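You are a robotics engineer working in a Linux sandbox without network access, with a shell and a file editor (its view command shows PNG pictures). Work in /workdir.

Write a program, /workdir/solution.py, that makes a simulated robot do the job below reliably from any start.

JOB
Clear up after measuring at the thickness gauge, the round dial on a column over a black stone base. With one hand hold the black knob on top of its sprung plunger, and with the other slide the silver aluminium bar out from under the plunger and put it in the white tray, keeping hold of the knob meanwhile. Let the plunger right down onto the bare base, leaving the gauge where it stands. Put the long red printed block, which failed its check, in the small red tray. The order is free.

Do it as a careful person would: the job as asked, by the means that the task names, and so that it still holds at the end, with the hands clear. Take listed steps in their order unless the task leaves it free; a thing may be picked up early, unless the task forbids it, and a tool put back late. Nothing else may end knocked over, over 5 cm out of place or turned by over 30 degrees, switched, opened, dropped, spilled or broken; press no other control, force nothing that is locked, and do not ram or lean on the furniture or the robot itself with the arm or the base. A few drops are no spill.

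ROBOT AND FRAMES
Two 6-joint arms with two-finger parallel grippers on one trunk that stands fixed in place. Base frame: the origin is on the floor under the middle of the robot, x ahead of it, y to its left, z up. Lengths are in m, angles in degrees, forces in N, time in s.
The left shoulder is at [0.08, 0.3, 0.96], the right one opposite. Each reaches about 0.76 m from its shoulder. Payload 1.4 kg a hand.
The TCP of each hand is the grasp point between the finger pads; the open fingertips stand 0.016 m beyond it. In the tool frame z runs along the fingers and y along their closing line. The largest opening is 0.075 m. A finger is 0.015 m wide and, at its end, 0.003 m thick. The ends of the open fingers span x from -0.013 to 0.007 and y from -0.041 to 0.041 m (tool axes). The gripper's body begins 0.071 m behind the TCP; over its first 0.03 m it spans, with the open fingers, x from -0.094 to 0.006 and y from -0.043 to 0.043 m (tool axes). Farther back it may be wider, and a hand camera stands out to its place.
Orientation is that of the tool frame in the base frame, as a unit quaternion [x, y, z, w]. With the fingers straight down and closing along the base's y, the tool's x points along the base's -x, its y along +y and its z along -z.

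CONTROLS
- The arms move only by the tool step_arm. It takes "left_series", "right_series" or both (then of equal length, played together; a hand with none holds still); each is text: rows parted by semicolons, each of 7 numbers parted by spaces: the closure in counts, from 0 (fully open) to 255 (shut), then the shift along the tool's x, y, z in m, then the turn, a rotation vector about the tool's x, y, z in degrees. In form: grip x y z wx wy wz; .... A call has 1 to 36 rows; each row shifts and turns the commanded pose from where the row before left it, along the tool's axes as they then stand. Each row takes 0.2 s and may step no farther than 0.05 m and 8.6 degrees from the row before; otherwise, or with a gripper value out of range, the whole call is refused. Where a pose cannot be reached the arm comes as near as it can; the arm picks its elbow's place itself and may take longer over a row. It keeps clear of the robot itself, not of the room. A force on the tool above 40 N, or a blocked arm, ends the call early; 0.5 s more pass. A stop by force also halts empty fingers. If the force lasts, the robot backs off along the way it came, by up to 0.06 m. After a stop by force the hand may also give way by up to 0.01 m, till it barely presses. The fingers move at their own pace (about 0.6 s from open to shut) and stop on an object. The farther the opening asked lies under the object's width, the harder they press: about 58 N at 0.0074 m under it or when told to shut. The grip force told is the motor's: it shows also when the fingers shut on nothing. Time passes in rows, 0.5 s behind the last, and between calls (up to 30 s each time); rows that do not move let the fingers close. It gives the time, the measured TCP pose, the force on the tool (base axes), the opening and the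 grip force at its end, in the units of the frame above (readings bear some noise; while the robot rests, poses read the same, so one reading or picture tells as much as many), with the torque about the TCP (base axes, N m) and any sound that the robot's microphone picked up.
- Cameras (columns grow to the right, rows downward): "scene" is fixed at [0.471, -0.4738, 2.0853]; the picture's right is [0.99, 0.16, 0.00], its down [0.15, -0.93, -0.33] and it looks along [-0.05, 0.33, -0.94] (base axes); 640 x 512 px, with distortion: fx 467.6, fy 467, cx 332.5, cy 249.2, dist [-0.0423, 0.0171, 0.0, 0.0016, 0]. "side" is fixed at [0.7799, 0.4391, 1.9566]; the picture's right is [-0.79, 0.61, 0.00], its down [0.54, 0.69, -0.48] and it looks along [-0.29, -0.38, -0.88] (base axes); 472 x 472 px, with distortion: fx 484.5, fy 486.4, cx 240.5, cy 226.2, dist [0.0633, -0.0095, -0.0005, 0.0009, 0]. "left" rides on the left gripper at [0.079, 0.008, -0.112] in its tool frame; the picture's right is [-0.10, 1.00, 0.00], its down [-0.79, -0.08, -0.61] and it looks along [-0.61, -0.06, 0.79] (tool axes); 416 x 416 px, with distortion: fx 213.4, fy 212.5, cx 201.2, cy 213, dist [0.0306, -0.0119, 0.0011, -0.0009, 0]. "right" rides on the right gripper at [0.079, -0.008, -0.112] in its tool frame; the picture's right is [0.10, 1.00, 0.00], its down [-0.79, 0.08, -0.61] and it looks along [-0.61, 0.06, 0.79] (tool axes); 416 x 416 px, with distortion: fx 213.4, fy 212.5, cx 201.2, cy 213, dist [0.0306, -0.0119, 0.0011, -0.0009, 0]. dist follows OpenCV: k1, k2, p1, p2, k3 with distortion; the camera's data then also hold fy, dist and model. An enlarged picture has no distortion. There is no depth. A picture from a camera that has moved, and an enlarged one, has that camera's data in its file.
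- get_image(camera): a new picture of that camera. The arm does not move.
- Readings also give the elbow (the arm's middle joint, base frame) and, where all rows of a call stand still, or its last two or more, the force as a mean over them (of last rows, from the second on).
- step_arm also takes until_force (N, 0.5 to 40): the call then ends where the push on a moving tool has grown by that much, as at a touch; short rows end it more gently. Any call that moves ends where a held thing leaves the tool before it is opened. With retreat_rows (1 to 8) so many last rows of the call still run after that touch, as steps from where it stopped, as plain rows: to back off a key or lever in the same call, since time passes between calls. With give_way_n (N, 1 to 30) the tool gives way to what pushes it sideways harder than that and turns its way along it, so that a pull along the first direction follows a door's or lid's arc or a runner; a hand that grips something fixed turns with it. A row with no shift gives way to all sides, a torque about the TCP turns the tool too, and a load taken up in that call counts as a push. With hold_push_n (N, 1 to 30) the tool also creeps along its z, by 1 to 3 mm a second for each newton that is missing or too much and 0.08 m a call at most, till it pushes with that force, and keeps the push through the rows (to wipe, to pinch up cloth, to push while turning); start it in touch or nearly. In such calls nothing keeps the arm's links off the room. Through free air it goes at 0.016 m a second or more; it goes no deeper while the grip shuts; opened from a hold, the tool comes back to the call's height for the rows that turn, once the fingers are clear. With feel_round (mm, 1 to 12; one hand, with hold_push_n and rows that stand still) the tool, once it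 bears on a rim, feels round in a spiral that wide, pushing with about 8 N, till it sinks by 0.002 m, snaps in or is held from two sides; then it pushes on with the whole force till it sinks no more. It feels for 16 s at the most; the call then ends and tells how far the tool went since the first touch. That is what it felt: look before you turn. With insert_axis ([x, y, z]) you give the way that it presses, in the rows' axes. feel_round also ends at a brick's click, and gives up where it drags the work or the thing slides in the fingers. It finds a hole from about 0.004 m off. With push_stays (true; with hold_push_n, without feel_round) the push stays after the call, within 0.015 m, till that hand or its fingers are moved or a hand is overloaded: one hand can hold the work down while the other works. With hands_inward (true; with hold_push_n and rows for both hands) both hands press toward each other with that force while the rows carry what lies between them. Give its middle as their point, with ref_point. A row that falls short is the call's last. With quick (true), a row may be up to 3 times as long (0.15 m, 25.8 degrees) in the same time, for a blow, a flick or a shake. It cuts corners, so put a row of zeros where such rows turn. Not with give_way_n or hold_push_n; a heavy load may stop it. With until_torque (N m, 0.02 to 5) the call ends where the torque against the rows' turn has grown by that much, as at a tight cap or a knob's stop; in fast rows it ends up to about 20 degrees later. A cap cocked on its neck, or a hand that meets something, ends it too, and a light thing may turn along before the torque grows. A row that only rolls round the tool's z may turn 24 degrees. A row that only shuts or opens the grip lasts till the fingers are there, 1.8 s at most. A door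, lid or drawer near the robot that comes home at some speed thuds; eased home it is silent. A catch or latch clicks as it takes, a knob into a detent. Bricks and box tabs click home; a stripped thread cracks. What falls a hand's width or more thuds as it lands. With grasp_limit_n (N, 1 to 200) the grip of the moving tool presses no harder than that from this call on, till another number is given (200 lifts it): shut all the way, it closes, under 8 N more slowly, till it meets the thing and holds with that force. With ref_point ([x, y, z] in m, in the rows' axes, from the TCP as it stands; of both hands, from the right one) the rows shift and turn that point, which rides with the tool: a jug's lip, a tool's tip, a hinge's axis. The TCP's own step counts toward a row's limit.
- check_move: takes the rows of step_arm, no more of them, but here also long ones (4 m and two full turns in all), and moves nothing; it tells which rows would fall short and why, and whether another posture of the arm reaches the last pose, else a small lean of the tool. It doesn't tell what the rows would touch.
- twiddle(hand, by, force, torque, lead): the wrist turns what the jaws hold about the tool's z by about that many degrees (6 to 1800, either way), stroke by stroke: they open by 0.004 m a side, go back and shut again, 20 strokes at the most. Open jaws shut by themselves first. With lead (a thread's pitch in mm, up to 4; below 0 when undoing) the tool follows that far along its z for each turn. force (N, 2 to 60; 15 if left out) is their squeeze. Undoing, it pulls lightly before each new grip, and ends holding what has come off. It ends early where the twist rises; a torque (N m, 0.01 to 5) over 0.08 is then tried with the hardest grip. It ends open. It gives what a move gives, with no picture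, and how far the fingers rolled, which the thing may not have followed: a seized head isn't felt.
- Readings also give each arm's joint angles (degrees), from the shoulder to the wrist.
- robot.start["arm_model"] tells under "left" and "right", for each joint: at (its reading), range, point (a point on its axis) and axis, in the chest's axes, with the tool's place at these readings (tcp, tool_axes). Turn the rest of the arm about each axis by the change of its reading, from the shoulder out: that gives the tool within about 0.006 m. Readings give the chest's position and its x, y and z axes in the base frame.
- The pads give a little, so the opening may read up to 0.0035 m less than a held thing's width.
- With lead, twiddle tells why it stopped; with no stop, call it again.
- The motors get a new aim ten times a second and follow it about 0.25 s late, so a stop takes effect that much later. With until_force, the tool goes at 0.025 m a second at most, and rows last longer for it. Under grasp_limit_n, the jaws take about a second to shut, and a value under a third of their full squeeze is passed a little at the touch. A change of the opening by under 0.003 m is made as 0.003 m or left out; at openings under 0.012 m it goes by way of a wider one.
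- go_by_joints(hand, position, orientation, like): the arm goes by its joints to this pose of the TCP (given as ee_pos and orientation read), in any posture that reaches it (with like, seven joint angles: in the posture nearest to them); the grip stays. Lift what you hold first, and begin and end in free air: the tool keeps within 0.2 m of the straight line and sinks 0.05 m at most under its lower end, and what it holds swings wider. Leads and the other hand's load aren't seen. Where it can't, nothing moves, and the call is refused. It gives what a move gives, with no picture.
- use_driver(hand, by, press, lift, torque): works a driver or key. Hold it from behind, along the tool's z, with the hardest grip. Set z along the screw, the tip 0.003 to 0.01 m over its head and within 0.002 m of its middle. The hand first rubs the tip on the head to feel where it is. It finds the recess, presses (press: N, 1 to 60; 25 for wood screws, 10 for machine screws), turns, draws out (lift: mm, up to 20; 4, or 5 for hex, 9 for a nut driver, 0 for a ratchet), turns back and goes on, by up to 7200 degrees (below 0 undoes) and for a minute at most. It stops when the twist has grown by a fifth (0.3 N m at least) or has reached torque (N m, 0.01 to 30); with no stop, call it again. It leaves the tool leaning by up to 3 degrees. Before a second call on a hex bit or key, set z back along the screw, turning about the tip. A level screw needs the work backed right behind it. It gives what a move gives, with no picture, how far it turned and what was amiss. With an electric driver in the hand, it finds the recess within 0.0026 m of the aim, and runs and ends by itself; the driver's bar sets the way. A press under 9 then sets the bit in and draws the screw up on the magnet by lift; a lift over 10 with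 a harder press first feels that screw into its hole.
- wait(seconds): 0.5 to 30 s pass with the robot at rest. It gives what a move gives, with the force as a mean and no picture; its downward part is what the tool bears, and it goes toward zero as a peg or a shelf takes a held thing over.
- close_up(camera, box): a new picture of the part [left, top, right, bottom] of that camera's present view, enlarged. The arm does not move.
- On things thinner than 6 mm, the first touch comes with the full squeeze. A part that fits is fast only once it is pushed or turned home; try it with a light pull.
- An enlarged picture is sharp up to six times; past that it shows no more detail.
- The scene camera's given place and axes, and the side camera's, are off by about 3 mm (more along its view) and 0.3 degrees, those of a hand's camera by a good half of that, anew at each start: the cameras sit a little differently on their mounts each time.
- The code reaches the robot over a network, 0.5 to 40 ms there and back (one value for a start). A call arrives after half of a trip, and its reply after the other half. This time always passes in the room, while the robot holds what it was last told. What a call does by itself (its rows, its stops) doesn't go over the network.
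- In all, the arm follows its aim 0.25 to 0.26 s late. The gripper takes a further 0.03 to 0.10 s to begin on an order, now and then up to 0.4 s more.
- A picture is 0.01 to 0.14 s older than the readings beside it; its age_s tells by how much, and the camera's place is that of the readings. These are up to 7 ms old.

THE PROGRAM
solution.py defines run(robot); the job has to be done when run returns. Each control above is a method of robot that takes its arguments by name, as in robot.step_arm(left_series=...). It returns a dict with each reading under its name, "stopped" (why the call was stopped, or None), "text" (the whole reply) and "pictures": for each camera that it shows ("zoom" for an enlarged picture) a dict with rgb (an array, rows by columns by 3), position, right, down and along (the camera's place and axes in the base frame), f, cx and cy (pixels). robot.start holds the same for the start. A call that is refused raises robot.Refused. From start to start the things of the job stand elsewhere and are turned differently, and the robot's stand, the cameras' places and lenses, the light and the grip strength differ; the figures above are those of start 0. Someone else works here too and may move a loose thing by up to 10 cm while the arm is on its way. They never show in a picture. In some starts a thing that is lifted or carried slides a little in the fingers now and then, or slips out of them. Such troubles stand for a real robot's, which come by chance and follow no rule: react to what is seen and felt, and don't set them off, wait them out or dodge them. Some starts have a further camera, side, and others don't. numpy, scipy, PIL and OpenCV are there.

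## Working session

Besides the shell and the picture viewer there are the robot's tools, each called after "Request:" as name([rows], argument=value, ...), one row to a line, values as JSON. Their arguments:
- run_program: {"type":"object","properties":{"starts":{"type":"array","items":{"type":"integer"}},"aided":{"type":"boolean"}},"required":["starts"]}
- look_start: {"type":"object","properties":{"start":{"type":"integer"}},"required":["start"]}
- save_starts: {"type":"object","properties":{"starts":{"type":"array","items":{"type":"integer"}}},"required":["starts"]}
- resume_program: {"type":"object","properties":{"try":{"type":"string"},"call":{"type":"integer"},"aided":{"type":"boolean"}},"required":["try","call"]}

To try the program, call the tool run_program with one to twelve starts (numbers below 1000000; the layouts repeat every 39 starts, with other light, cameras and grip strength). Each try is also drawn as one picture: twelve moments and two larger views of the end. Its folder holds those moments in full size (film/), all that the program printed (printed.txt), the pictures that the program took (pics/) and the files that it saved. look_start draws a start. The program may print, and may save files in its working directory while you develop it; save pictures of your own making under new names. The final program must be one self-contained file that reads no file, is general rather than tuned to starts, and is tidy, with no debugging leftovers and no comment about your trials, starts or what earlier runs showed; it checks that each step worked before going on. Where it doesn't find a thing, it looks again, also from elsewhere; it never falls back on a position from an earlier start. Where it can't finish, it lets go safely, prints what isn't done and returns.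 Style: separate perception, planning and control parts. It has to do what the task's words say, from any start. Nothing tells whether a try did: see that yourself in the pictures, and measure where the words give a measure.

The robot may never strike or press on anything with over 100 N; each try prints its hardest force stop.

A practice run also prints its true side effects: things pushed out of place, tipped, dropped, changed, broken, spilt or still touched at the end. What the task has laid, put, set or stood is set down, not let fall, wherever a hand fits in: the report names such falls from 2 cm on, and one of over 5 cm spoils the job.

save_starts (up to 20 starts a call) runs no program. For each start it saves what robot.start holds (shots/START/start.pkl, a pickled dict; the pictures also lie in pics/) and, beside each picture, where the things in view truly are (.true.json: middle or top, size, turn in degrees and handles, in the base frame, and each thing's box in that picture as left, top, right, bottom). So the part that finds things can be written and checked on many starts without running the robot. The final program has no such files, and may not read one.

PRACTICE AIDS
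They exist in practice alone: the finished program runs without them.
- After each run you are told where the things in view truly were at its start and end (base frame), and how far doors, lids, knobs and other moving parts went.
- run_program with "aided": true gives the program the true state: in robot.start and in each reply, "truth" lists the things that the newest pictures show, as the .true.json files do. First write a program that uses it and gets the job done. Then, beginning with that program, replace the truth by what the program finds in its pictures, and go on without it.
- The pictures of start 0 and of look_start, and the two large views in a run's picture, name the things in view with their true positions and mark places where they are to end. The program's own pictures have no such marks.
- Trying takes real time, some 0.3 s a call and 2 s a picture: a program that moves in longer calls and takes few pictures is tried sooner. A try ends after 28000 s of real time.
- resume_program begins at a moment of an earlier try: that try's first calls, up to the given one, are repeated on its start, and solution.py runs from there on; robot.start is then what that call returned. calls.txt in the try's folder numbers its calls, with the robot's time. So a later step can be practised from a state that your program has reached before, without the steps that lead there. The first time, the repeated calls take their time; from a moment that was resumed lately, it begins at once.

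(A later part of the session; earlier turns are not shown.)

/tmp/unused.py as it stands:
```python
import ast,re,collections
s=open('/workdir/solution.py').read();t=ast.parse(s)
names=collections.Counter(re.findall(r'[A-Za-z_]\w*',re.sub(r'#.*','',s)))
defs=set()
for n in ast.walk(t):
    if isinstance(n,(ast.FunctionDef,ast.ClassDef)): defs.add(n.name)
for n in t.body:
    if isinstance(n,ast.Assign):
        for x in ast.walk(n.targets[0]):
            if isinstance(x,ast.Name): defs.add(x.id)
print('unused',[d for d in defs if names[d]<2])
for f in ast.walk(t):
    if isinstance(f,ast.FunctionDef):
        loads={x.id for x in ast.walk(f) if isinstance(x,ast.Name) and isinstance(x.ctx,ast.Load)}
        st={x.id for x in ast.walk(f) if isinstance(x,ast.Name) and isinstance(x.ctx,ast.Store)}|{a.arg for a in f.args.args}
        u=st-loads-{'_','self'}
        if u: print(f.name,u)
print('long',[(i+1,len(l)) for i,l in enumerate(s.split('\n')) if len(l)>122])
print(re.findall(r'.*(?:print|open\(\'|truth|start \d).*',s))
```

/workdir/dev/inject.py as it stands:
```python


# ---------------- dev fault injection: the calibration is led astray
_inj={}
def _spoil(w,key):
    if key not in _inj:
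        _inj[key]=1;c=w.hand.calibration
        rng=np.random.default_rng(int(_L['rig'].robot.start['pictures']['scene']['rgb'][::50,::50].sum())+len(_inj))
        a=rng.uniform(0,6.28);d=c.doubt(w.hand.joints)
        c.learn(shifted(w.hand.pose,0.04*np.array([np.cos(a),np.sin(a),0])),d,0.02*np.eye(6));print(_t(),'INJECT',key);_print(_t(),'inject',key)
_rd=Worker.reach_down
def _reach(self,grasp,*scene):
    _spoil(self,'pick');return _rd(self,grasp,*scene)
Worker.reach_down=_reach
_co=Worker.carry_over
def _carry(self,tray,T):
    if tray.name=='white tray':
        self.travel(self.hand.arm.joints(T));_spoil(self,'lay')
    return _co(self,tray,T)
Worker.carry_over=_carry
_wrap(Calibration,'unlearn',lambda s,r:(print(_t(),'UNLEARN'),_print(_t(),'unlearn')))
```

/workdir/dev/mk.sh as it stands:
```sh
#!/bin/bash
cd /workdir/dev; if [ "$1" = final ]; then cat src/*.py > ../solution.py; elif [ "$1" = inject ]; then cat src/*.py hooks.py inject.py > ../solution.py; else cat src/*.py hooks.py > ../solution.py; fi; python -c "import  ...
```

```bash
cd /workdir/dev; ./mk.sh final; cp ../solution.py final_v25.py; cp -r src src_v25; python /tmp/unused.py; awk 'length>120' src/*.py; grep -n "open(\|pickle\|imwrite\|truth" ../solution.py | head
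```

```text
2893 ../solution.py
unused ['__getitem__']
own_edges {'eye'}
hides {'eye'}
own_edges {'eye'}
long []
['    """Whether the middle of a thing is over the footprint of another."""', '    """Poses on the bench at which the picture shows the thing\'s footprint at the given height."""', '            print(f"Not done: {what}, because {setback}.")']
2103:    def open(self, opening=OPEN):
2220:        hand.open()
2238:        self.hand.open()
2330:        self.hand.open(self.width + room)
2342:        hand.open(grasp.opening)
2362:        hand.open()
2379:        hand.open()
2454:            hand.open(self.width + EASE_OFF)
2530:        hand.open()
2550:            hand.open(WALL_GAP - 0.008)
```

Request:
run_program(starts=[902,903,904,905,906,907,908,909,910,911,912,913])

```text
start 902: the program ran to its end; ended at 210 s after 161 calls; force stops 0; side effects: none; picture: runs/077_start902/film.png
truly, at the start (base frame, m): thickness gauge lifting knob middle [0.497, 0.08, 1.087], slid to 0.0195 (shut 0.0, open 0.04); profile offcut middle [0.502, 0.09, 0.91], turned -90.0 degrees; flake tray middle [0.563, 0.304, 0.88], turned 153.0 degrees; rough printed block middle [0.566, -0.276, 0.872], turned 180.0 degrees; red parts tray middle [0.483, -0.324, 0.873], turned 174.0 degrees; thickness gauge middle [0.53, 0.08, 0.975], turned -90.0 degrees; assembly bench prints drawer middle [0.646, -0.37, 0.745], slid to 0.0 (shut 0.0, open 0.33); assembly bench fittings drawer middle [0.646, 0.18, 0.745], slid to 0.0 (shut 0.0, open 0.33); thickness gauge power switch middle [0.56, 0.08, 1.037], turned to -12.0 degrees (shut -12.0, open 12.0); printed gear middle [0.76, 0.37, 0.869], turned -90.0 degrees; battery cell middle [0.765, -0.36,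 0.869], turned -90.0 degrees; ribbon roll middle [0.78, -0.24, 0.881], turned -90.0 degrees; first printed roller bearing middle [0.79, 0.28, 0.879], slid to 0.0 (shut 0.0, open 0.006); printed roller middle [0.79, 0.28, 0.868], turned -90.0 degrees; battery cell middle [0.765, -0.45, 0.869], turned -90.0 degrees; printed bracket middle [0.75, 0.12, 0.877], turned -90.0 degrees
truly, at the end (base frame, m): thickness gauge lifting knob middle [0.497, 0.08, 1.067], slid to -0.0 (shut 0.0, open 0.04); profile offcut middle [0.567, 0.306, 0.874], turned 28.0 degrees; flake tray middle [0.563, 0.304, 0.88], turned 153.0 degrees; rough printed block middle [0.487, -0.322, 0.876], turned -94.0 degrees; red parts tray middle [0.488, -0.325, 0.873], turned 176.0 degrees; thickness gauge zero button middle [0.481, 0.08, 1.003], slid to -0.0 (shut 0.0, open 0.003); thickness gauge middle [0.53, 0.08, 0.975], turned -90.0 degrees; thickness gauge power switch middle [0.56, 0.08, 1.037], turned to -12.0 degrees (shut -12.0, open 12.0); assembly bench prints drawer middle [0.646, -0.37, 0.745], slid to 0.0 (shut 0.0, open 0.33)
truly, parts that move: thickness gauge lifting knob slides from 0 (shut) to 40 (open) mm: 19.5 at the start, -0 to 31.2 on the way, -0 at the end; assembly bench prints drawer slides from 0 (shut) to 330 (open) mm: 0 at the start, 0 to 0 on the way, 0 at the end; assembly bench fittings drawer slides from 0 (shut) to 330 (open) mm: 0 at the start, 0 to 0 on the way, 0 at the end; thickness gauge power switch turns from -12 (shut) to 12 (open) degrees: -12 at the start, -12 to -12 on the way, -12 at the end; first printed roller bearing slides from 0 (shut) to 6 (open) mm: 0 at the start, 0 to 0 on the way, 0 at the end; thickness gauge zero button slides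 from 0 (shut) to 3 (open) mm: -0 at the start, -0 to -0 on the way, -0 at the end; second printed roller bearing slides from 0 (shut) to 6 (open) mm: 0 at the start, 0 to 0 on the way, 0 at the end; third printed roller bearing slides from 0 (shut) to 6 (open) mm: 0 at the start, 0 to 0 on the way, 0 at the end

start 903: the program ran to its end; ended at 170 s after 143 calls; force stops 0; side effects: none; picture: runs/077_start903/film.png
truly, at the start (base frame, m): thickness gauge lifting knob middle [0.497, 0.08, 1.087], slid to 0.0195 (shut 0.0, open 0.04); profile offcut middle [0.502, 0.09, 0.91], turned -90.0 degrees; flake tray middle [0.562, 0.278, 0.88], turned -12.0 degrees; rough printed block middle [0.509, -0.079, 0.872], turned 138.0 degrees; red parts tray middle [0.6, -0.394, 0.873], turned -129.0 degrees; thickness gauge middle [0.53, 0.08, 0.975], turned -90.0 degrees; thickness gauge zero button middle [0.48, 0.08, 1.003], slid to -0.0 (shut 0.0, open 0.003); assembly bench prints drawer middle [0.646, -0.37, 0.745], slid to 0.0 (shut 0.0, open 0.33); assembly bench fittings drawer middle [0.646, 0.18, 0.745], slid to 0.0 (shut 0.0, open 0.33); thickness gauge power switch middle [0.56, 0.08, 1.037], turned to -12.0 degrees (shut -12.0, open 12.0); printed gear middle [0.76, 0.37, 0.869], turned -90.0 degrees; battery cell middle [0.765, -0.36, 0.869], turned -90.0 degrees; ribbon roll middle [0.78, -0.24, 0.881], turned -90.0 degrees; first printed roller bearing middle [0.79, 0.28, 0.879], slid to 0.0 (shut 0.0, open 0.006); printed roller middle [0.79, 0.28, 0.868], turned -90.0 degrees; printed bracket middle [0.75, 0.12, 0.877], turned -90.0 degrees
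truly, at the end (base frame, m): thickness gauge lifting knob middle [0.497, 0.08, 1.067], slid to -0.0 (shut 0.0, open 0.04); profile offcut middle [0.566, 0.28, 0.874], turned 41.0 degrees; flake tray middle [0.562, 0.278, 0.88], turned -12.0 degrees; rough printed block middle [0.596, -0.397, 0.876], turned 140.0 degrees; red parts tray middle [0.596, -0.398, 0.873], turned -131.0 degrees; thickness gauge zero button middle [0.48, 0.08, 1.003], slid to -0.0 (shut 0.0, open 0.003); thickness gauge middle [0.53, 0.08, 0.975], turned -90.0 degrees; assembly bench prints drawer middle [0.646, -0.37, 0.745], slid to 0.0 (shut 0.0, open 0.33); thickness gauge power switch middle [0.56, 0.08, 1.037], turned to -12.0 degrees (shut -12.0, open 12.0)
truly, parts that move: thickness gauge lifting knob slides from 0 (shut) to 40 (open) mm: 19.5 at the start, -0 to 33.5 on the way, -0 at the end; thickness gauge zero button slides from 0 (shut) to 3 (open) mm: -0 at the start, -0 to -0 on the way, -0 at the end; assembly bench prints drawer slides from 0 (shut) to 330 (open) mm: 0 at the start, 0 to 0 on the way, 0 at the end; assembly bench fittings drawer slides from 0 (shut) to 330 (open) mm: 0 at the start, 0 to 0 on the way, 0 at the end; thickness gauge power switch turns from -12 (shut) to 12 (open) degrees: -12 at the start, -12 to -12 on the way, -12 at the end; first printed roller bearing slides from 0 (shut) to 6 (open) mm: 0 at the start, 0 to 0 on the way, 0 at the end; cell tester cradle spring contact slides from 0 (shut) to 5 (open) mm: -0 at the start, -0 to -0 on the way, -0 at the end; second printed roller bearing slides from 0 (shut) to 6 (open) mm: 0 at the start, 0 to 0 on the way, 0 at the end

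start 904: the program ran to its end; ended at 394 s after 301 calls; force stops 0; side effects: none; picture: runs/077_start904/film.png
truly, at the start (base frame, m): thickness gauge lifting knob middle [0.497, -0.37, 1.087], slid to 0.0195 (shut 0.0, open 0.04); profile offcut middle [0.502, -0.36, 0.91], turned -90.0 degrees; flake tray middle [0.656, -0.219, 0.88], turned 177.0 degrees; rough printed block middle [0.665, -0.595, 0.872], turned -144.0 degrees; red parts tray middle [0.596, -0.72, 0.873], turned -164.0 degrees; assembly bench swatches drawer middle [0.646, 0.28, 0.745], slid to 0.0 (shut 0.0, open 0.33); flexible printed bumper middle [0.75, 0.32, 0.87]; flexible printed bumper middle [0.75, 0.22, 0.87]; thickness gauge zero button middle [0.48, -0.37, 1.003], slid to -0.0 (shut 0.0, open 0.003); thickness gauge middle [0.53, -0.37, 0.975], turned -90.0 degrees; spool rewinder crank middle [0.835, 0.287, 0.934], turned to 0.0 degrees (shut 0.0, open 360.0); printed housing middle [0.79, 0.1, 0.869], turned -90.0 degrees
truly, at the end (base frame, m): thickness gauge lifting knob middle [0.497, -0.37, 1.067], slid to -0.0 (shut 0.0, open 0.04); profile offcut middle [0.652, -0.22, 0.874], turned -57.0 degrees; flake tray middle [0.655, -0.218, 0.88], turned 177.0 degrees; rough printed block middle [0.577, -0.708, 0.876], turned -97.0 degrees; red parts tray middle [0.577, -0.709, 0.873], turned 172.0 degrees; thickness gauge zero button middle [0.481, -0.37, 1.003], slid to -0.0 (shut 0.0, open 0.003); thickness gauge power switch middle [0.56, -0.37, 1.037], turned to -12.0 degrees (shut -12.0, open 12.0); thickness gauge middle [0.53, -0.37, 0.975], turned -90.0 degrees
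truly, parts that move: thickness gauge lifting knob slides from 0 (shut) to 40 (open) mm: 19.5 at the start, -0 to 29.7 on the way, -0 at the end; assembly bench swatches drawer slides from 0 (shut) to 330 (open) mm: 0 at the start, 0 to 0 on the way, 0 at the end; thickness gauge zero button slides from 0 (shut) to 3 (open) mm: -0 at the start, -0 to -0 on the way, -0 at the end; spool rewinder crank turns from 0 (shut) to 360 (open) degrees: 0 at the start, 0 to 0 on the way, 0 at the end; thickness gauge power switch turns from -12 (shut) to 12 (open) degrees: -12 at the start, -12 to -12 on the way, -12 at the end; assembly bench fittings drawer slides from 0 (shut) to 330 (open) mm: 0 at the start, 0 to 0 on the way, 0 at the end; assembly bench prints drawer slides from 0 (shut) to 330 (open) mm: 0 at the start, 0 to 0 on the way, 0 at the end; second printed roller bearing slides from 0 (shut) to 6 (open) mm: 0 at the start, 0 to 0 on the way, 0 at the end

start 905: the program ran to its end; ended at 179 s after 151 calls; force stops 0; side effects: none; picture: runs/077_start905/film.png
truly, at the start (base frame, m): thickness gauge lifting knob middle [0.497, 0.03, 1.087], slid to 0.0195 (shut 0.0, open 0.04); profile offcut middle [0.502, 0.04, 0.91], turned -90.0 degrees; flake tray middle [0.586, 0.23, 0.88], turned -61.0 degrees; rough printed block middle [0.529, -0.163, 0.872], turned 106.0 degrees; red parts tray middle [0.586, -0.379, 0.873], turned -69.0 degrees; thickness gauge middle [0.53, 0.03, 0.975], turned -90.0 degrees; thickness gauge zero button middle [0.48, 0.03, 1.003], slid to -0.0 (shut 0.0, open 0.003); assembly bench prints drawer middle [0.646, -0.42, 0.745], slid to 0.0 (shut 0.0, open 0.33); assembly bench fittings drawer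 middle [0.646, 0.13, 0.745], slid to 0.0 (shut 0.0, open 0.33); thickness gauge power switch middle [0.56, 0.03, 1.037], turned to -12.0 degrees (shut -12.0, open 12.0); printed gear middle [0.76, 0.32, 0.869], turned -90.0 degrees; ribbon roll middle [0.78, -0.29, 0.881], turned -90.0 degrees; battery cell middle [0.765, -0.41, 0.869], turned -90.0 degrees; ribbon roll middle [0.78, -0.2, 0.881], turned -90.0 degrees; printed knob middle [0.75, -0.12, 0.871], turned -90.0 degrees; printed housing middle [0.78, 0.41, 0.869], turned -90.0 degrees
truly, at the end (base frame, m): thickness gauge lifting knob middle [0.497, 0.03, 1.067], slid to -0.0 (shut 0.0, open 0.04); profile offcut middle [0.588, 0.233, 0.874], turned -5.0 degrees; flake tray middle [0.586, 0.23, 0.88], turned -61.0 degrees; rough printed block middle [0.587, -0.378, 0.876], turned 19.0 degrees; red parts tray middle [0.586, -0.377, 0.873], turned -69.0 degrees; assembly bench prints drawer middle [0.646, -0.42, 0.745], slid to 0.0 (shut 0.0, open 0.33); thickness gauge zero button middle [0.481, 0.03, 1.003], slid to -0.0 (shut 0.0, open 0.003)
truly, parts that move: thickness gauge lifting knob slides from 0 (shut) to 40 (open) mm: 19.5 at the start, -0 to 34.3 on the way, -0 at the end; thickness gauge zero button slides from 0 (shut) to 3 (open) mm: -0 at the start, -0 to -0 on the way, -0 at the end; assembly bench prints drawer slides from 0 (shut) to 330 (open) mm: 0 at the start, 0 to 0 on the way, 0 at the end; assembly bench fittings drawer slides from 0 (shut) to 330 (open) mm: 0 at the start, 0 to 0 on the way, 0 at the end; thickness gauge power switch turns from -12 (shut) to 12 (open) degrees: -12 at the start, -12 to -12 on the way, -12 at the end; second printed roller bearing slides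 from 0 (shut) to 6 (open) mm: 0 at the start, 0 to 0 on the way, 0 at the end; first printed roller bearing slides from 0 (shut) to 6 (open) mm: 0 at the start, 0 to 0 on the way, 0 at the end; third printed roller bearing slides from 0 (shut) to 6 (open) mm: 0 at the start, 0 to 0 on the way, 0 at the end

start 906: the program ran to its end; ended at 303 s after 224 calls; force stops 0; side effects: none; picture: runs/077_start906/film.png
truly, at the start (base frame, m): thickness gauge lifting knob middle [0.497, 0.03, 1.087], slid to 0.0195 (shut 0.0, open 0.04); profile offcut middle [0.502, 0.04, 0.91], turned -90.0 degrees; flake tray middle [0.597, 0.24, 0.88], turned -29.0 degrees; rough printed block middle [0.59, -0.21, 0.872], turned 160.0 degrees; red parts tray middle [0.544, -0.462, 0.873], turned 17.0 degrees; thickness gauge middle [0.53, 0.03, 0.975], turned -90.0 degrees; thickness gauge zero button middle [0.48, 0.03, 1.003], slid to -0.0 (shut 0.0, open 0.003); assembly bench prints drawer middle [0.646, -0.42, 0.745], slid to 0.0 (shut 0.0, open 0.33); assembly bench fittings drawer middle [0.646, 0.13, 0.745], slid to 0.0 (shut 0.0, open 0.33); thickness gauge power switch middle [0.56, 0.03, 1.037], turned to -12.0 degrees (shut -12.0, open 12.0); printed gear middle [0.76, 0.32, 0.869], turned -90.0 degrees; ribbon roll middle [0.78, -0.29, 0.881], turned -90.0 degrees; battery cell middle [0.765, -0.41, 0.869], turned -90.0 degrees; ribbon roll middle [0.78, -0.2, 0.881], turned -90.0 degrees; printed knob middle [0.75, -0.12, 0.871], turned -90.0 degrees; printed housing middle [0.78, 0.41, 0.869], turned -90.0 degrees
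truly, at the end (base frame, m): thickness gauge lifting knob middle [0.497, 0.03, 1.067], slid to -0.0 (shut 0.0, open 0.04); profile offcut middle [0.598, 0.242, 0.874], turned 31.0 degrees; flake tray middle [0.597, 0.24, 0.88], turned -29.0 degrees; rough printed block middle [0.552, -0.461, 0.876], turned 104.0 degrees; red parts tray middle [0.55, -0.461, 0.873], turned 14.0 degrees; assembly bench prints drawer middle [0.646, -0.42, 0.745], slid to 0.0 (shut 0.0, open 0.33)
truly, parts that move: thickness gauge lifting knob slides from 0 (shut) to 40 (open) mm: 19.5 at the start, -0 to 33.3 on the way, -0 at the end; thickness gauge zero button slides from 0 (shut) to 3 (open) mm: -0 at the start, -0 to -0 on the way, -0 at the end; assembly bench prints drawer slides from 0 (shut) to 330 (open) mm: 0 at the start, 0 to 0 on the way, 0 at the end; assembly bench fittings drawer slides from 0 (shut) to 330 (open) mm: 0 at the start, 0 to 0 on the way, 0 at the end; thickness gauge power switch turns from -12 (shut) to 12 (open) degrees: -12 at the start, -12 to -12 on the way, -12 at the end; second printed roller bearing slides from 0 (shut) to 6 (open) mm: 0 at the start, 0 to 0 on the way, 0 at the end; first printed roller bearing slides from 0 (shut) to 6 (open) mm: 0 at the start, 0 to 0 on the way, 0 at the end; third printed roller bearing slides from 0 (shut) to 6 (open) mm: 0 at the start, 0 to 0 on the way, 0 at the end

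start 907: the program ran to its end; ended at 471 s after 320 calls; force stops 0; side effects: none; picture: runs/077_start907/film.png
truly, at the start (base frame, m): thickness gauge lifting knob middle [0.514, -0.33, 1.087], slid to 0.0195 (shut 0.0, open 0.04); profile offcut middle [0.525, -0.327, 0.91], turned -135.0 degrees; flake tray middle [0.774, -0.243, 0.88], turned -105.0 degrees; rough printed block middle [0.342, -0.53, 0.872], turned -74.0 degrees; red parts tray middle [0.387, -0.694, 0.873], turned 164.0 degrees; thickness gauge zero button middle [0.502, -0.319, 1.003], slid to -0.0 (shut 0.0, open 0.003); thickness gauge middle [0.537, -0.354, 0.975], turned -135.0 degrees; thickness gauge power switch middle [0.558, -0.374, 1.037], turned to -12.0 degrees (shut -12.0, open 12.0); assembly bench fittings drawer middle [0.69, -0.365, 0.745], slid to 0.0 (shut 0.0, open 0.33); printed knob middle [0.587, -0.615, 0.871], turned -135.0 degrees
truly, at the end (base frame, m): thickness gauge lifting knob middle [0.514, -0.33, 1.067], slid to -0.0 (shut 0.0, open 0.04); profile offcut middle [0.758, -0.237, 0.874], turned -172.0 degrees; flake tray middle [0.753, -0.237, 0.88], turned -115.0 degrees; rough printed block middle [0.39, -0.696, 0.876], turned -107.0 degrees; red parts tray middle [0.39, -0.694, 0.873], turned 164.0 degrees; thickness gauge zero button middle [0.502, -0.318, 1.003], slid to -0.0 (shut 0.0, open 0.003); thickness gauge power switch middle [0.558, -0.374, 1.037], turned to -12.0 degrees (shut -12.0, open 12.0); thickness gauge middle [0.537, -0.353, 0.975], turned -135.0 degrees; printed knob middle [0.587, -0.615, 0.871], turned -135.0 degrees; ribbon roll middle [0.552, -0.693, 0.881], turned -135.0 degrees; ribbon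 roll middle [0.498, -0.76, 0.881], turned -132.0 degrees; assembly bench prints drawer middle [0.301, -0.753, 0.745], slid to 0.0 (shut 0.0, open 0.33); battery cell middle [0.392, -0.831, 0.869], turned -135.0 degrees; layer-shifted test cube middle [0.679, -0.596, 0.87], turned -126.0 degrees; unfinished test cube middle [0.658, -0.643, 0.867], turned -117.0 degrees
truly, parts that move: thickness gauge lifting knob slides from 0 (shut) to 40 (open) mm: 19.5 at the start, -0 to 27.2 on the way, -0 at the end; thickness gauge zero button slides from 0 (shut) to 3 (open) mm: -0 at the start, -0 to -0 on the way, -0 at the end; thickness gauge power switch turns from -12 (shut) to 12 (open) degrees: -12 at the start, -12 to -12 on the way, -12 at the end; assembly bench fittings drawer slides from 0 (shut) to 330 (open) mm: 0 at the start, 0 to 0 on the way, 0 at the end; assembly bench prints drawer slides from 0 (shut) to 330 (open) mm: 0 at the start, 0 to 0 on the way, 0 at the end; tag printer power switch turns from -12 (shut) to 12 (open) degrees: -12 at the start, -12 to -12 on the way, -12 at the end; tag printer print button slides from 0 (shut) to 3 (open) mm: -0 at the start, -0 to -0 on the way, -0 at the end; first printed roller bearing slides from 0 (shut) to 6 (open) mm: 0 at the start, 0 to 0 on the way, 0 at the end

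start 908: the program ran to its end; ended at 214 s after 197 calls; force stops 0; side effects: none; picture: runs/077_start908/film.png
truly, at the start (base frame, m): thickness gauge lifting knob middle [0.497, 0.03, 1.087], slid to 0.0195 (shut 0.0, open 0.04); profile offcut middle [0.502, 0.04, 0.91], turned -90.0 degrees; flake tray middle [0.629, 0.212, 0.88], turned -33.0 degrees; rough printed block middle [0.609, -0.094, 0.872], turned 47.0 degrees; red parts tray middle [0.568, -0.402, 0.873], turned -78.0 degrees; thickness gauge middle [0.53, 0.03, 0.975], turned -90.0 degrees; thickness gauge zero button middle [0.48, 0.03, 1.003], slid to -0.0 (shut 0.0, open 0.003); assembly bench prints drawer middle [0.646, -0.42, 0.745], slid to 0.0 (shut 0.0, open 0.33); assembly bench fittings drawer middle [0.646, 0.13, 0.745], slid to 0.0 (shut 0.0, open 0.33); thickness gauge power switch middle [0.56, 0.03, 1.037], turned to -12.0 degrees (shut -12.0, open 12.0); printed gear middle [0.76, 0.32, 0.869], turned -90.0 degrees; ribbon roll middle [0.78, -0.29, 0.881], turned -90.0 degrees; battery cell middle [0.765, -0.41, 0.869], turned -90.0 degrees; ribbon roll middle [0.78, -0.2, 0.881], turned -90.0 degrees; printed knob middle [0.75, -0.12, 0.871], turned -90.0 degrees; printed housing middle [0.78, 0.41, 0.869], turned -90.0 degrees
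truly, at the end (base frame, m): thickness gauge lifting knob middle [0.497, 0.03, 1.067], slid to -0.0 (shut 0.0, open 0.04); profile offcut middle [0.632, 0.215, 0.874], turned 27.0 degrees; flake tray middle [0.629, 0.212, 0.88], turned -33.0 degrees; rough printed block middle [0.566, -0.401, 0.876], turned 11.0 degrees; red parts tray middle [0.568, -0.402, 0.873], turned -78.0 degrees; assembly bench prints drawer middle [0.646, -0.42, 0.745], slid to 0.0 (shut 0.0, open 0.33); thickness gauge zero button middle [0.48, 0.03, 1.003], slid to -0.0 (shut 0.0, open 0.003)
truly, parts that move: thickness gauge lifting knob slides from 0 (shut) to 40 (open) mm: 19.5 at the start, 0 to 32.6 on the way, -0 at the end; thickness gauge zero button slides from 0 (shut) to 3 (open) mm: -0 at the start, -0 to -0 on the way, -0 at the end; assembly bench prints drawer slides from 0 (shut) to 330 (open) mm: 0 at the start, 0 to 0 on the way, 0 at the end; assembly bench fittings drawer slides from 0 (shut) to 330 (open) mm: 0 at the start, 0 to 0 on the way, 0 at the end; thickness gauge power switch turns from -12 (shut) to 12 (open) degrees: -12 at the start, -12 to -12 on the way, -12 at the end; cell tester cradle spring contact slides from 0 (shut) to 5 (open) mm: -0 at the start, -0 to -0 on the way, -0 at the end; second printed roller bearing slides from 0 (shut) to 6 (open) mm: 0 at the start, 0 to 0 on the way, 0 at the end; first printed roller bearing slides from 0 (shut) to 6 (open) mm: 0 at the start, 0 to 0 on the way, 0 at the end

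start 909: the program ran to its end; ended at 177 s after 154 calls; force stops 0; side effects: none; picture: runs/077_start909/film.png
truly, at the start (base frame, m): thickness gauge lifting knob middle [0.497, 0.03, 1.087], slid to 0.0195 (shut 0.0, open 0.04); profile offcut middle [0.502, 0.04, 0.91], turned -90.0 degrees; flake tray middle [0.637, 0.346, 0.88], turned -78.0 degrees; rough printed block middle [0.545, -0.214, 0.872], turned -180.0 degrees; red parts tray middle [0.541, -0.359, 0.873], turned -6.0 degrees; thickness gauge middle [0.53, 0.03, 0.975], turned -90.0 degrees; thickness gauge zero button middle [0.48, 0.03, 1.003], slid to -0.0 (shut 0.0, open 0.003); assembly bench prints drawer middle [0.646, -0.42, 0.745], slid to 0.0 (shut 0.0, open 0.33); assembly bench fittings drawer middle [0.646, 0.13, 0.745], slid to 0.0 (shut 0.0, open 0.33); thickness gauge power switch middle [0.56, 0.03, 1.037], turned to -12.0 degrees (shut -12.0, open 12.0); printed gear middle [0.76, 0.32, 0.869], turned -90.0 degrees; ribbon roll middle [0.78, -0.29, 0.881], turned -90.0 degrees; battery cell middle [0.765, -0.41, 0.869], turned -90.0 degrees; ribbon roll middle [0.78, -0.2, 0.881], turned -90.0 degrees; printed knob middle [0.75, -0.12, 0.871], turned -90.0 degrees; printed housing middle [0.78, 0.41, 0.869], turned -90.0 degrees
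truly, at the end (base frame, m): thickness gauge lifting knob middle [0.497, 0.03, 1.067], slid to -0.0 (shut 0.0, open 0.04); profile offcut middle [0.639, 0.347, 0.874], turned -18.0 degrees; flake tray middle [0.637, 0.346, 0.88], turned -78.0 degrees; rough printed block middle [0.547, -0.356, 0.876], turned 84.0 degrees; red parts tray middle [0.547, -0.359, 0.873], turned -8.0 degrees; assembly bench prints drawer middle [0.646, -0.42, 0.745], slid to 0.0 (shut 0.0, open 0.33); thickness gauge zero button middle [0.481, 0.03, 1.003], slid to -0.0 (shut 0.0, open 0.003)
truly, parts that move: thickness gauge lifting knob slides from 0 (shut) to 40 (open) mm: 19.5 at the start, -0 to 31.3 on the way, -0 at the end; thickness gauge zero button slides from 0 (shut) to 3 (open) mm: -0 at the start, -0 to -0 on the way, -0 at the end; assembly bench prints drawer slides from 0 (shut) to 330 (open) mm: 0 at the start, 0 to 0 on the way, 0 at the end; assembly bench fittings drawer slides from 0 (shut) to 330 (open) mm: 0 at the start, 0 to 0 on the way, 0 at the end; thickness gauge power switch turns from -12 (shut) to 12 (open) degrees: -12 at the start, -12 to -12 on the way, -12 at the end; second printed roller bearing slides from 0 (shut) to 6 (open) mm: 0 at the start, 0 to 0 on the way, 0 at the end; first printed roller bearing slides from 0 (shut) to 6 (open) mm: 0 at the start, 0 to 0 on the way, 0 at the end; third printed roller bearing slides from 0 (shut) to 6 (open) mm: 0 at the start, 0 to 0 on the way, 0 at the end

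start 910: the program ran to its end; ended at 62 s after 60 calls; force stops 0; side effects: none; picture: runs/077_start910/film.png
truly, at the start (base frame, m): thickness gauge lifting knob middle [0.655, -0.401, 1.087], slid to 0.0195 (shut 0.0, open 0.04); profile offcut middle [0.666, -0.398, 0.91], turned -135.0 degrees; flake tray middle [0.827, -0.245, 0.88], turned -109.0 degrees; rough printed block middle [0.41, -0.683, 0.872], turned 41.0 degrees; red parts tray middle [0.508, -0.791, 0.873], turned 133.0 degrees; thickness gauge zero button middle [0.644, -0.389, 1.003], slid to -0.0 (shut 0.0, open 0.003); thickness gauge middle [0.679, -0.424, 0.975], turned -135.0 degrees; thickness gauge power switch middle [0.7, -0.445, 1.037], turned to -12.0 degrees (shut -12.0, open 12.0)
truly, at the end (base frame, m): thickness gauge lifting knob middle [0.655, -0.401, 1.087], slid to 0.0195 (shut 0.0, open 0.04); profile offcut middle [0.666, -0.398, 0.91], turned -135.0 degrees; flake tray middle [0.827, -0.245, 0.88], turned -109.0 degrees; rough printed block middle [0.503, -0.786, 0.876], turned 46.0 degrees; red parts tray middle [0.504, -0.783, 0.873], turned 135.0 degrees; thickness gauge zero button middle [0.644, -0.389, 1.003], slid to -0.0 (shut 0.0, open 0.003); thickness gauge middle [0.679, -0.424, 0.975], turned -135.0 degrees; thickness gauge power switch middle [0.7, -0.445, 1.037], turned to -12.0 degrees (shut -12.0, open 12.0)
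truly, parts that move: thickness gauge lifting knob slides from 0 (shut) to 40 (open) mm: 19.5 at the start, 19.5 to 19.5 on the way, 19.5 at the end; thickness gauge zero button slides from 0 (shut) to 3 (open) mm: -0 at the start, -0 to -0 on the way, -0 at the end; thickness gauge power switch turns from -12 (shut) to 12 (open) degrees: -12 at the start, -12 to -12 on the way, -12 at the end; assembly bench prints drawer slides from 0 (shut) to 330 (open) mm: 0 at the start, 0 to 0 on the way, 0 at the end; tag printer print button slides from 0 (shut) to 3 (open) mm: -0 at the start, -0 to -0 on the way, -0 at the end; cell tester cradle spring contact slides from 0 (shut) to 5 (open) mm: -0 at the start, -0 to -0 on the way, -0 at the end; tag printer power switch turns from -12 (shut) to 12 (open) degrees: -12 at the start, -12 to -12 on the way, -12 at the end
Not done: clearing the gauge, because the hands cannot reach both the knob and the bar.

start 911: the program ran to its end; ended at 186 s after 156 calls; force stops 0; side effects: none; picture: runs/077_start911/film.png
truly, at the start (base frame, m): thickness gauge lifting knob middle [0.497, -0.02, 1.087], slid to 0.0195 (shut 0.0, open 0.04); profile offcut middle [0.502, -0.01, 0.91], turned -90.0 degrees; flake tray middle [0.525, 0.32, 0.88], turned 105.0 degrees; rough printed block middle [0.578, -0.208, 0.872], turned -82.0 degrees; red parts tray middle [0.56, -0.471, 0.873], turned 167.0 degrees; thickness gauge middle [0.53, -0.02, 0.975], turned -90.0 degrees; thickness gauge zero button middle [0.48, -0.02, 1.003], slid to -0.0 (shut 0.0, open 0.003); assembly bench prints drawer middle [0.646, -0.47, 0.745], slid to 0.0 (shut 0.0, open 0.33); thickness gauge power switch middle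 [0.56, -0.02, 1.037], turned to -12.0 degrees (shut -12.0, open 12.0); assembly bench fittings drawer middle [0.646, 0.08, 0.745], slid to 0.0 (shut 0.0, open 0.33); printed gear middle [0.76, 0.27, 0.869], turned -90.0 degrees; printed knob middle [0.75, -0.17, 0.871], turned -90.0 degrees; ribbon roll middle [0.78, -0.34, 0.881], turned -90.0 degrees; ribbon roll middle [0.78, -0.25, 0.881], turned -90.0 degrees; printed housing middle [0.78, 0.36, 0.869], turned -90.0 degrees; battery cell middle [0.765, -0.46, 0.869], turned -90.0 degrees
truly, at the end (base frame, m): thickness gauge lifting knob middle [0.497, -0.02, 1.067], slid to -0.0 (shut 0.0, open 0.04); profile offcut middle [0.53, 0.321, 0.874], turned -18.0 degrees; flake tray middle [0.525, 0.32, 0.88], turned 105.0 degrees; rough printed block middle [0.564, -0.473, 0.876], turned -107.0 degrees; red parts tray middle [0.566, -0.471, 0.873], turned 164.0 degrees; assembly bench prints drawer middle [0.646, -0.47, 0.745], slid to 0.0 (shut 0.0, open 0.33)
truly, parts that move: thickness gauge lifting knob slides from 0 (shut) to 40 (open) mm: 19.5 at the start, -0 to 32.9 on the way, -0 at the end; thickness gauge zero button slides from 0 (shut) to 3 (open) mm: -0 at the start, -0 to -0 on the way, -0 at the end; assembly bench prints drawer slides from 0 (shut) to 330 (open) mm: 0 at the start, 0 to 0 on the way, 0 at the end; thickness gauge power switch turns from -12 (shut) to 12 (open) degrees: -12 at the start, -12 to -12 on the way, -12 at the end; assembly bench fittings drawer slides from 0 (shut) to 330 (open) mm: 0 at the start, 0 to 0 on the way, 0 at the end; cell tester cradle spring contact slides from 0 (shut) to 5 (open) mm: -0 at the start, -0 to -0 on the way, -0 at the end; second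 printed roller bearing slides from 0 (shut) to 6 (open) mm: 0 at the start, 0 to 0 on the way, 0 at the end; first printed roller bearing slides from 0 (shut) to 6 (open) mm: 0 at the start, 0 to 0 on the way, 0 at the end

start 912: the program ran to its end; ended at 210 s after 171 calls; force stops 0; side effects: none; picture: runs/077_start912/film.png
truly, at the start (base frame, m): thickness gauge lifting knob middle [0.497, 0.08, 1.087], slid to 0.0195 (shut 0.0, open 0.04); profile offcut middle [0.502, 0.09, 0.91], turned -90.0 degrees; flake tray middle [0.526, 0.38, 0.88], turned 68.0 degrees; rough printed block middle [0.641, -0.085, 0.872], turned 30.0 degrees; red parts tray middle [0.546, -0.327, 0.873], turned -75.0 degrees; thickness gauge middle [0.53, 0.08, 0.975], turned -90.0 degrees; thickness gauge zero button middle [0.48, 0.08, 1.003], slid to -0.0 (shut 0.0, open 0.003); assembly bench prints drawer middle [0.646, -0.37, 0.745], slid to 0.0 (shut 0.0, open 0.33); assembly bench fittings drawer middle [0.646, 0.18, 0.745], slid to 0.0 (shut 0.0, open 0.33); thickness gauge power switch middle [0.56, 0.08, 1.037], turned to -12.0 degrees (shut -12.0, open 12.0); printed gear middle [0.76, 0.37, 0.869], turned -90.0 degrees; battery cell middle [0.765, -0.36, 0.869], turned -90.0 degrees; ribbon roll middle [0.78, -0.24, 0.881], turned -90.0 degrees; first printed roller bearing middle [0.79, 0.28, 0.879], slid to 0.0 (shut 0.0, open 0.006); printed roller middle [0.79, 0.28, 0.868], turned -90.0 degrees; printed bracket middle [0.75, 0.12, 0.877], turned -90.0 degrees
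truly, at the end (base frame, m): thickness gauge lifting knob middle [0.497, 0.08, 1.067], slid to -0.0 (shut 0.0, open 0.04); profile offcut middle [0.531, 0.382, 0.874], turned 14.0 degrees; flake tray middle [0.526, 0.38, 0.88], turned 68.0 degrees; rough printed block middle [0.545, -0.327, 0.876], turned 16.0 degrees; red parts tray middle [0.546, -0.327, 0.873], turned -75.0 degrees; thickness gauge zero button middle [0.48, 0.08, 1.003], slid to -0.0 (shut 0.0, open 0.003); thickness gauge middle [0.53, 0.08, 0.975], turned -90.0 degrees; thickness gauge power switch middle [0.56, 0.08, 1.037], turned to -12.0 degrees (shut -12.0, open 12.0); assembly bench prints drawer middle [0.646, -0.37, 0.745], slid to 0.0 (shut 0.0, open 0.33)
truly, parts that move: thickness gauge lifting knob slides from 0 (shut) to 40 (open) mm: 19.5 at the start, -0 to 32.4 on the way, -0 at the end; thickness gauge zero button slides from 0 (shut) to 3 (open) mm: -0 at the start, -0 to -0 on the way, -0 at the end; assembly bench prints drawer slides from 0 (shut) to 330 (open) mm: 0 at the start, 0 to 0 on the way, 0 at the end; assembly bench fittings drawer slides from 0 (shut) to 330 (open) mm: 0 at the start, 0 to 0 on the way, 0 at the end; thickness gauge power switch turns from -12 (shut) to 12 (open) degrees: -12 at the start, -12 to -12 on the way, -12 at the end; first printed roller bearing slides from 0 (shut) to 6 (open) mm: 0 at the start, 0 to 0 on the way, 0 at the end; second printed roller bearing slides from 0 (shut) to 6 (open) mm: 0 at the start, 0 to 0 on the way, 0 at the end; third printed roller bearing slides from 0 (shut) to 6 (open) mm: 0 at the start, 0 to 0 on the way, 0 at the end

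start 913: the program ran to its end; ended at 180 s after 155 calls; force stops 0; side effects: none; picture: runs/077_start913/film.png
truly, at the start (base frame, m): thickness gauge lifting knob middle [0.547, 0.08, 1.087], slid to 0.0195 (shut 0.0, open 0.04); profile offcut middle [0.552, 0.09, 0.91], turned -90.0 degrees; flake tray middle [0.555, 0.403, 0.88], turned 107.0 degrees; rough printed block middle [0.576, -0.189, 0.872], turned 139.0 degrees; red parts tray middle [0.697, -0.198, 0.873], turned 77.0 degrees; thickness gauge zero button middle [0.53, 0.08, 1.003], slid to -0.0 (shut 0.0, open 0.003); thickness gauge middle [0.58, 0.08, 0.975], turned -90.0 degrees; assembly bench prints drawer middle [0.696, -0.37, 0.745], slid to 0.0 (shut 0.0, open 0.33); thickness gauge power switch middle [0.61, 0.08, 1.037], turned to -12.0 degrees (shut -12.0, open 12.0); assembly bench fittings drawer middle [0.696, 0.18, 0.745], slid to 0.0 (shut 0.0, open 0.33); printed gear middle [0.81, 0.37, 0.869], turned -90.0 degrees; battery cell middle [0.815, -0.36, 0.869], turned -90.0 degrees; printed bracket middle [0.8, 0.12, 0.877], turned -90.0 degrees; ribbon roll middle [0.83, -0.24, 0.881], turned -90.0 degrees; first printed roller bearing middle [0.84, 0.28, 0.879], slid to 0.0 (shut 0.0, open 0.006); printed roller middle [0.84, 0.28, 0.868], turned -90.0 degrees
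truly, at the end (base frame, m): thickness gauge lifting knob middle [0.547, 0.08, 1.067], slid to -0.0 (shut 0.0, open 0.04); profile offcut middle [0.562, 0.403, 0.874], turned -18.0 degrees; flake tray middle [0.555, 0.403, 0.88], turned 107.0 degrees; rough printed block middle [0.701, -0.199, 0.876], turned 170.0 degrees; red parts tray middle [0.697, -0.198, 0.873], turned 78.0 degrees; thickness gauge zero button middle [0.53, 0.08, 1.003], slid to -0.0 (shut 0.0, open 0.003)
truly, parts that move: thickness gauge lifting knob slides from 0 (shut) to 40 (open) mm: 19.5 at the start, 0 to 30.9 on the way, -0 at the end; thickness gauge zero button slides from 0 (shut) to 3 (open) mm: -0 at the start, -0 to -0 on the way, -0 at the end; assembly bench prints drawer slides from 0 (shut) to 330 (open) mm: 0 at the start, 0 to 0 on the way, 0 at the end; thickness gauge power switch turns from -12 (shut) to 12 (open) degrees: -12 at the start, -12 to -12 on the way, -12 at the end; assembly bench fittings drawer slides from 0 (shut) to 330 (open) mm: 0 at the start, 0 to 0 on the way, 0 at the end; first printed roller bearing slides from 0 (shut) to 6 (open) mm: 0 at the start, 0 to 0 on the way, 0 at the end; second printed roller bearing slides from 0 (shut) to 6 (open) mm: 0 at the start, 0 to 0 on the way, 0 at the end; third printed roller bearing slides from 0 (shut) to 6 (open) mm: 0 at the start, 0 to 0 on the way, 0 at the end
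```

```bash
cd /workdir; cmp solution.py dev/final_v25.py && echo same; for d in runs/077_start*; do echo "$d: $(cat $d/printed.txt | tr '\n' ' ')"; done
```

```text
same
runs/077_start902: 
runs/077_start903: 
runs/077_start904: 
runs/077_start905: 
runs/077_start906: 
runs/077_start907: 
runs/077_start908: 
runs/077_start909: 
runs/077_start910: Not done: clearing the gauge, because the hands cannot reach both the knob and the bar. 
runs/077_start911: 
runs/077_start912: 
runs/077_start913: 
```

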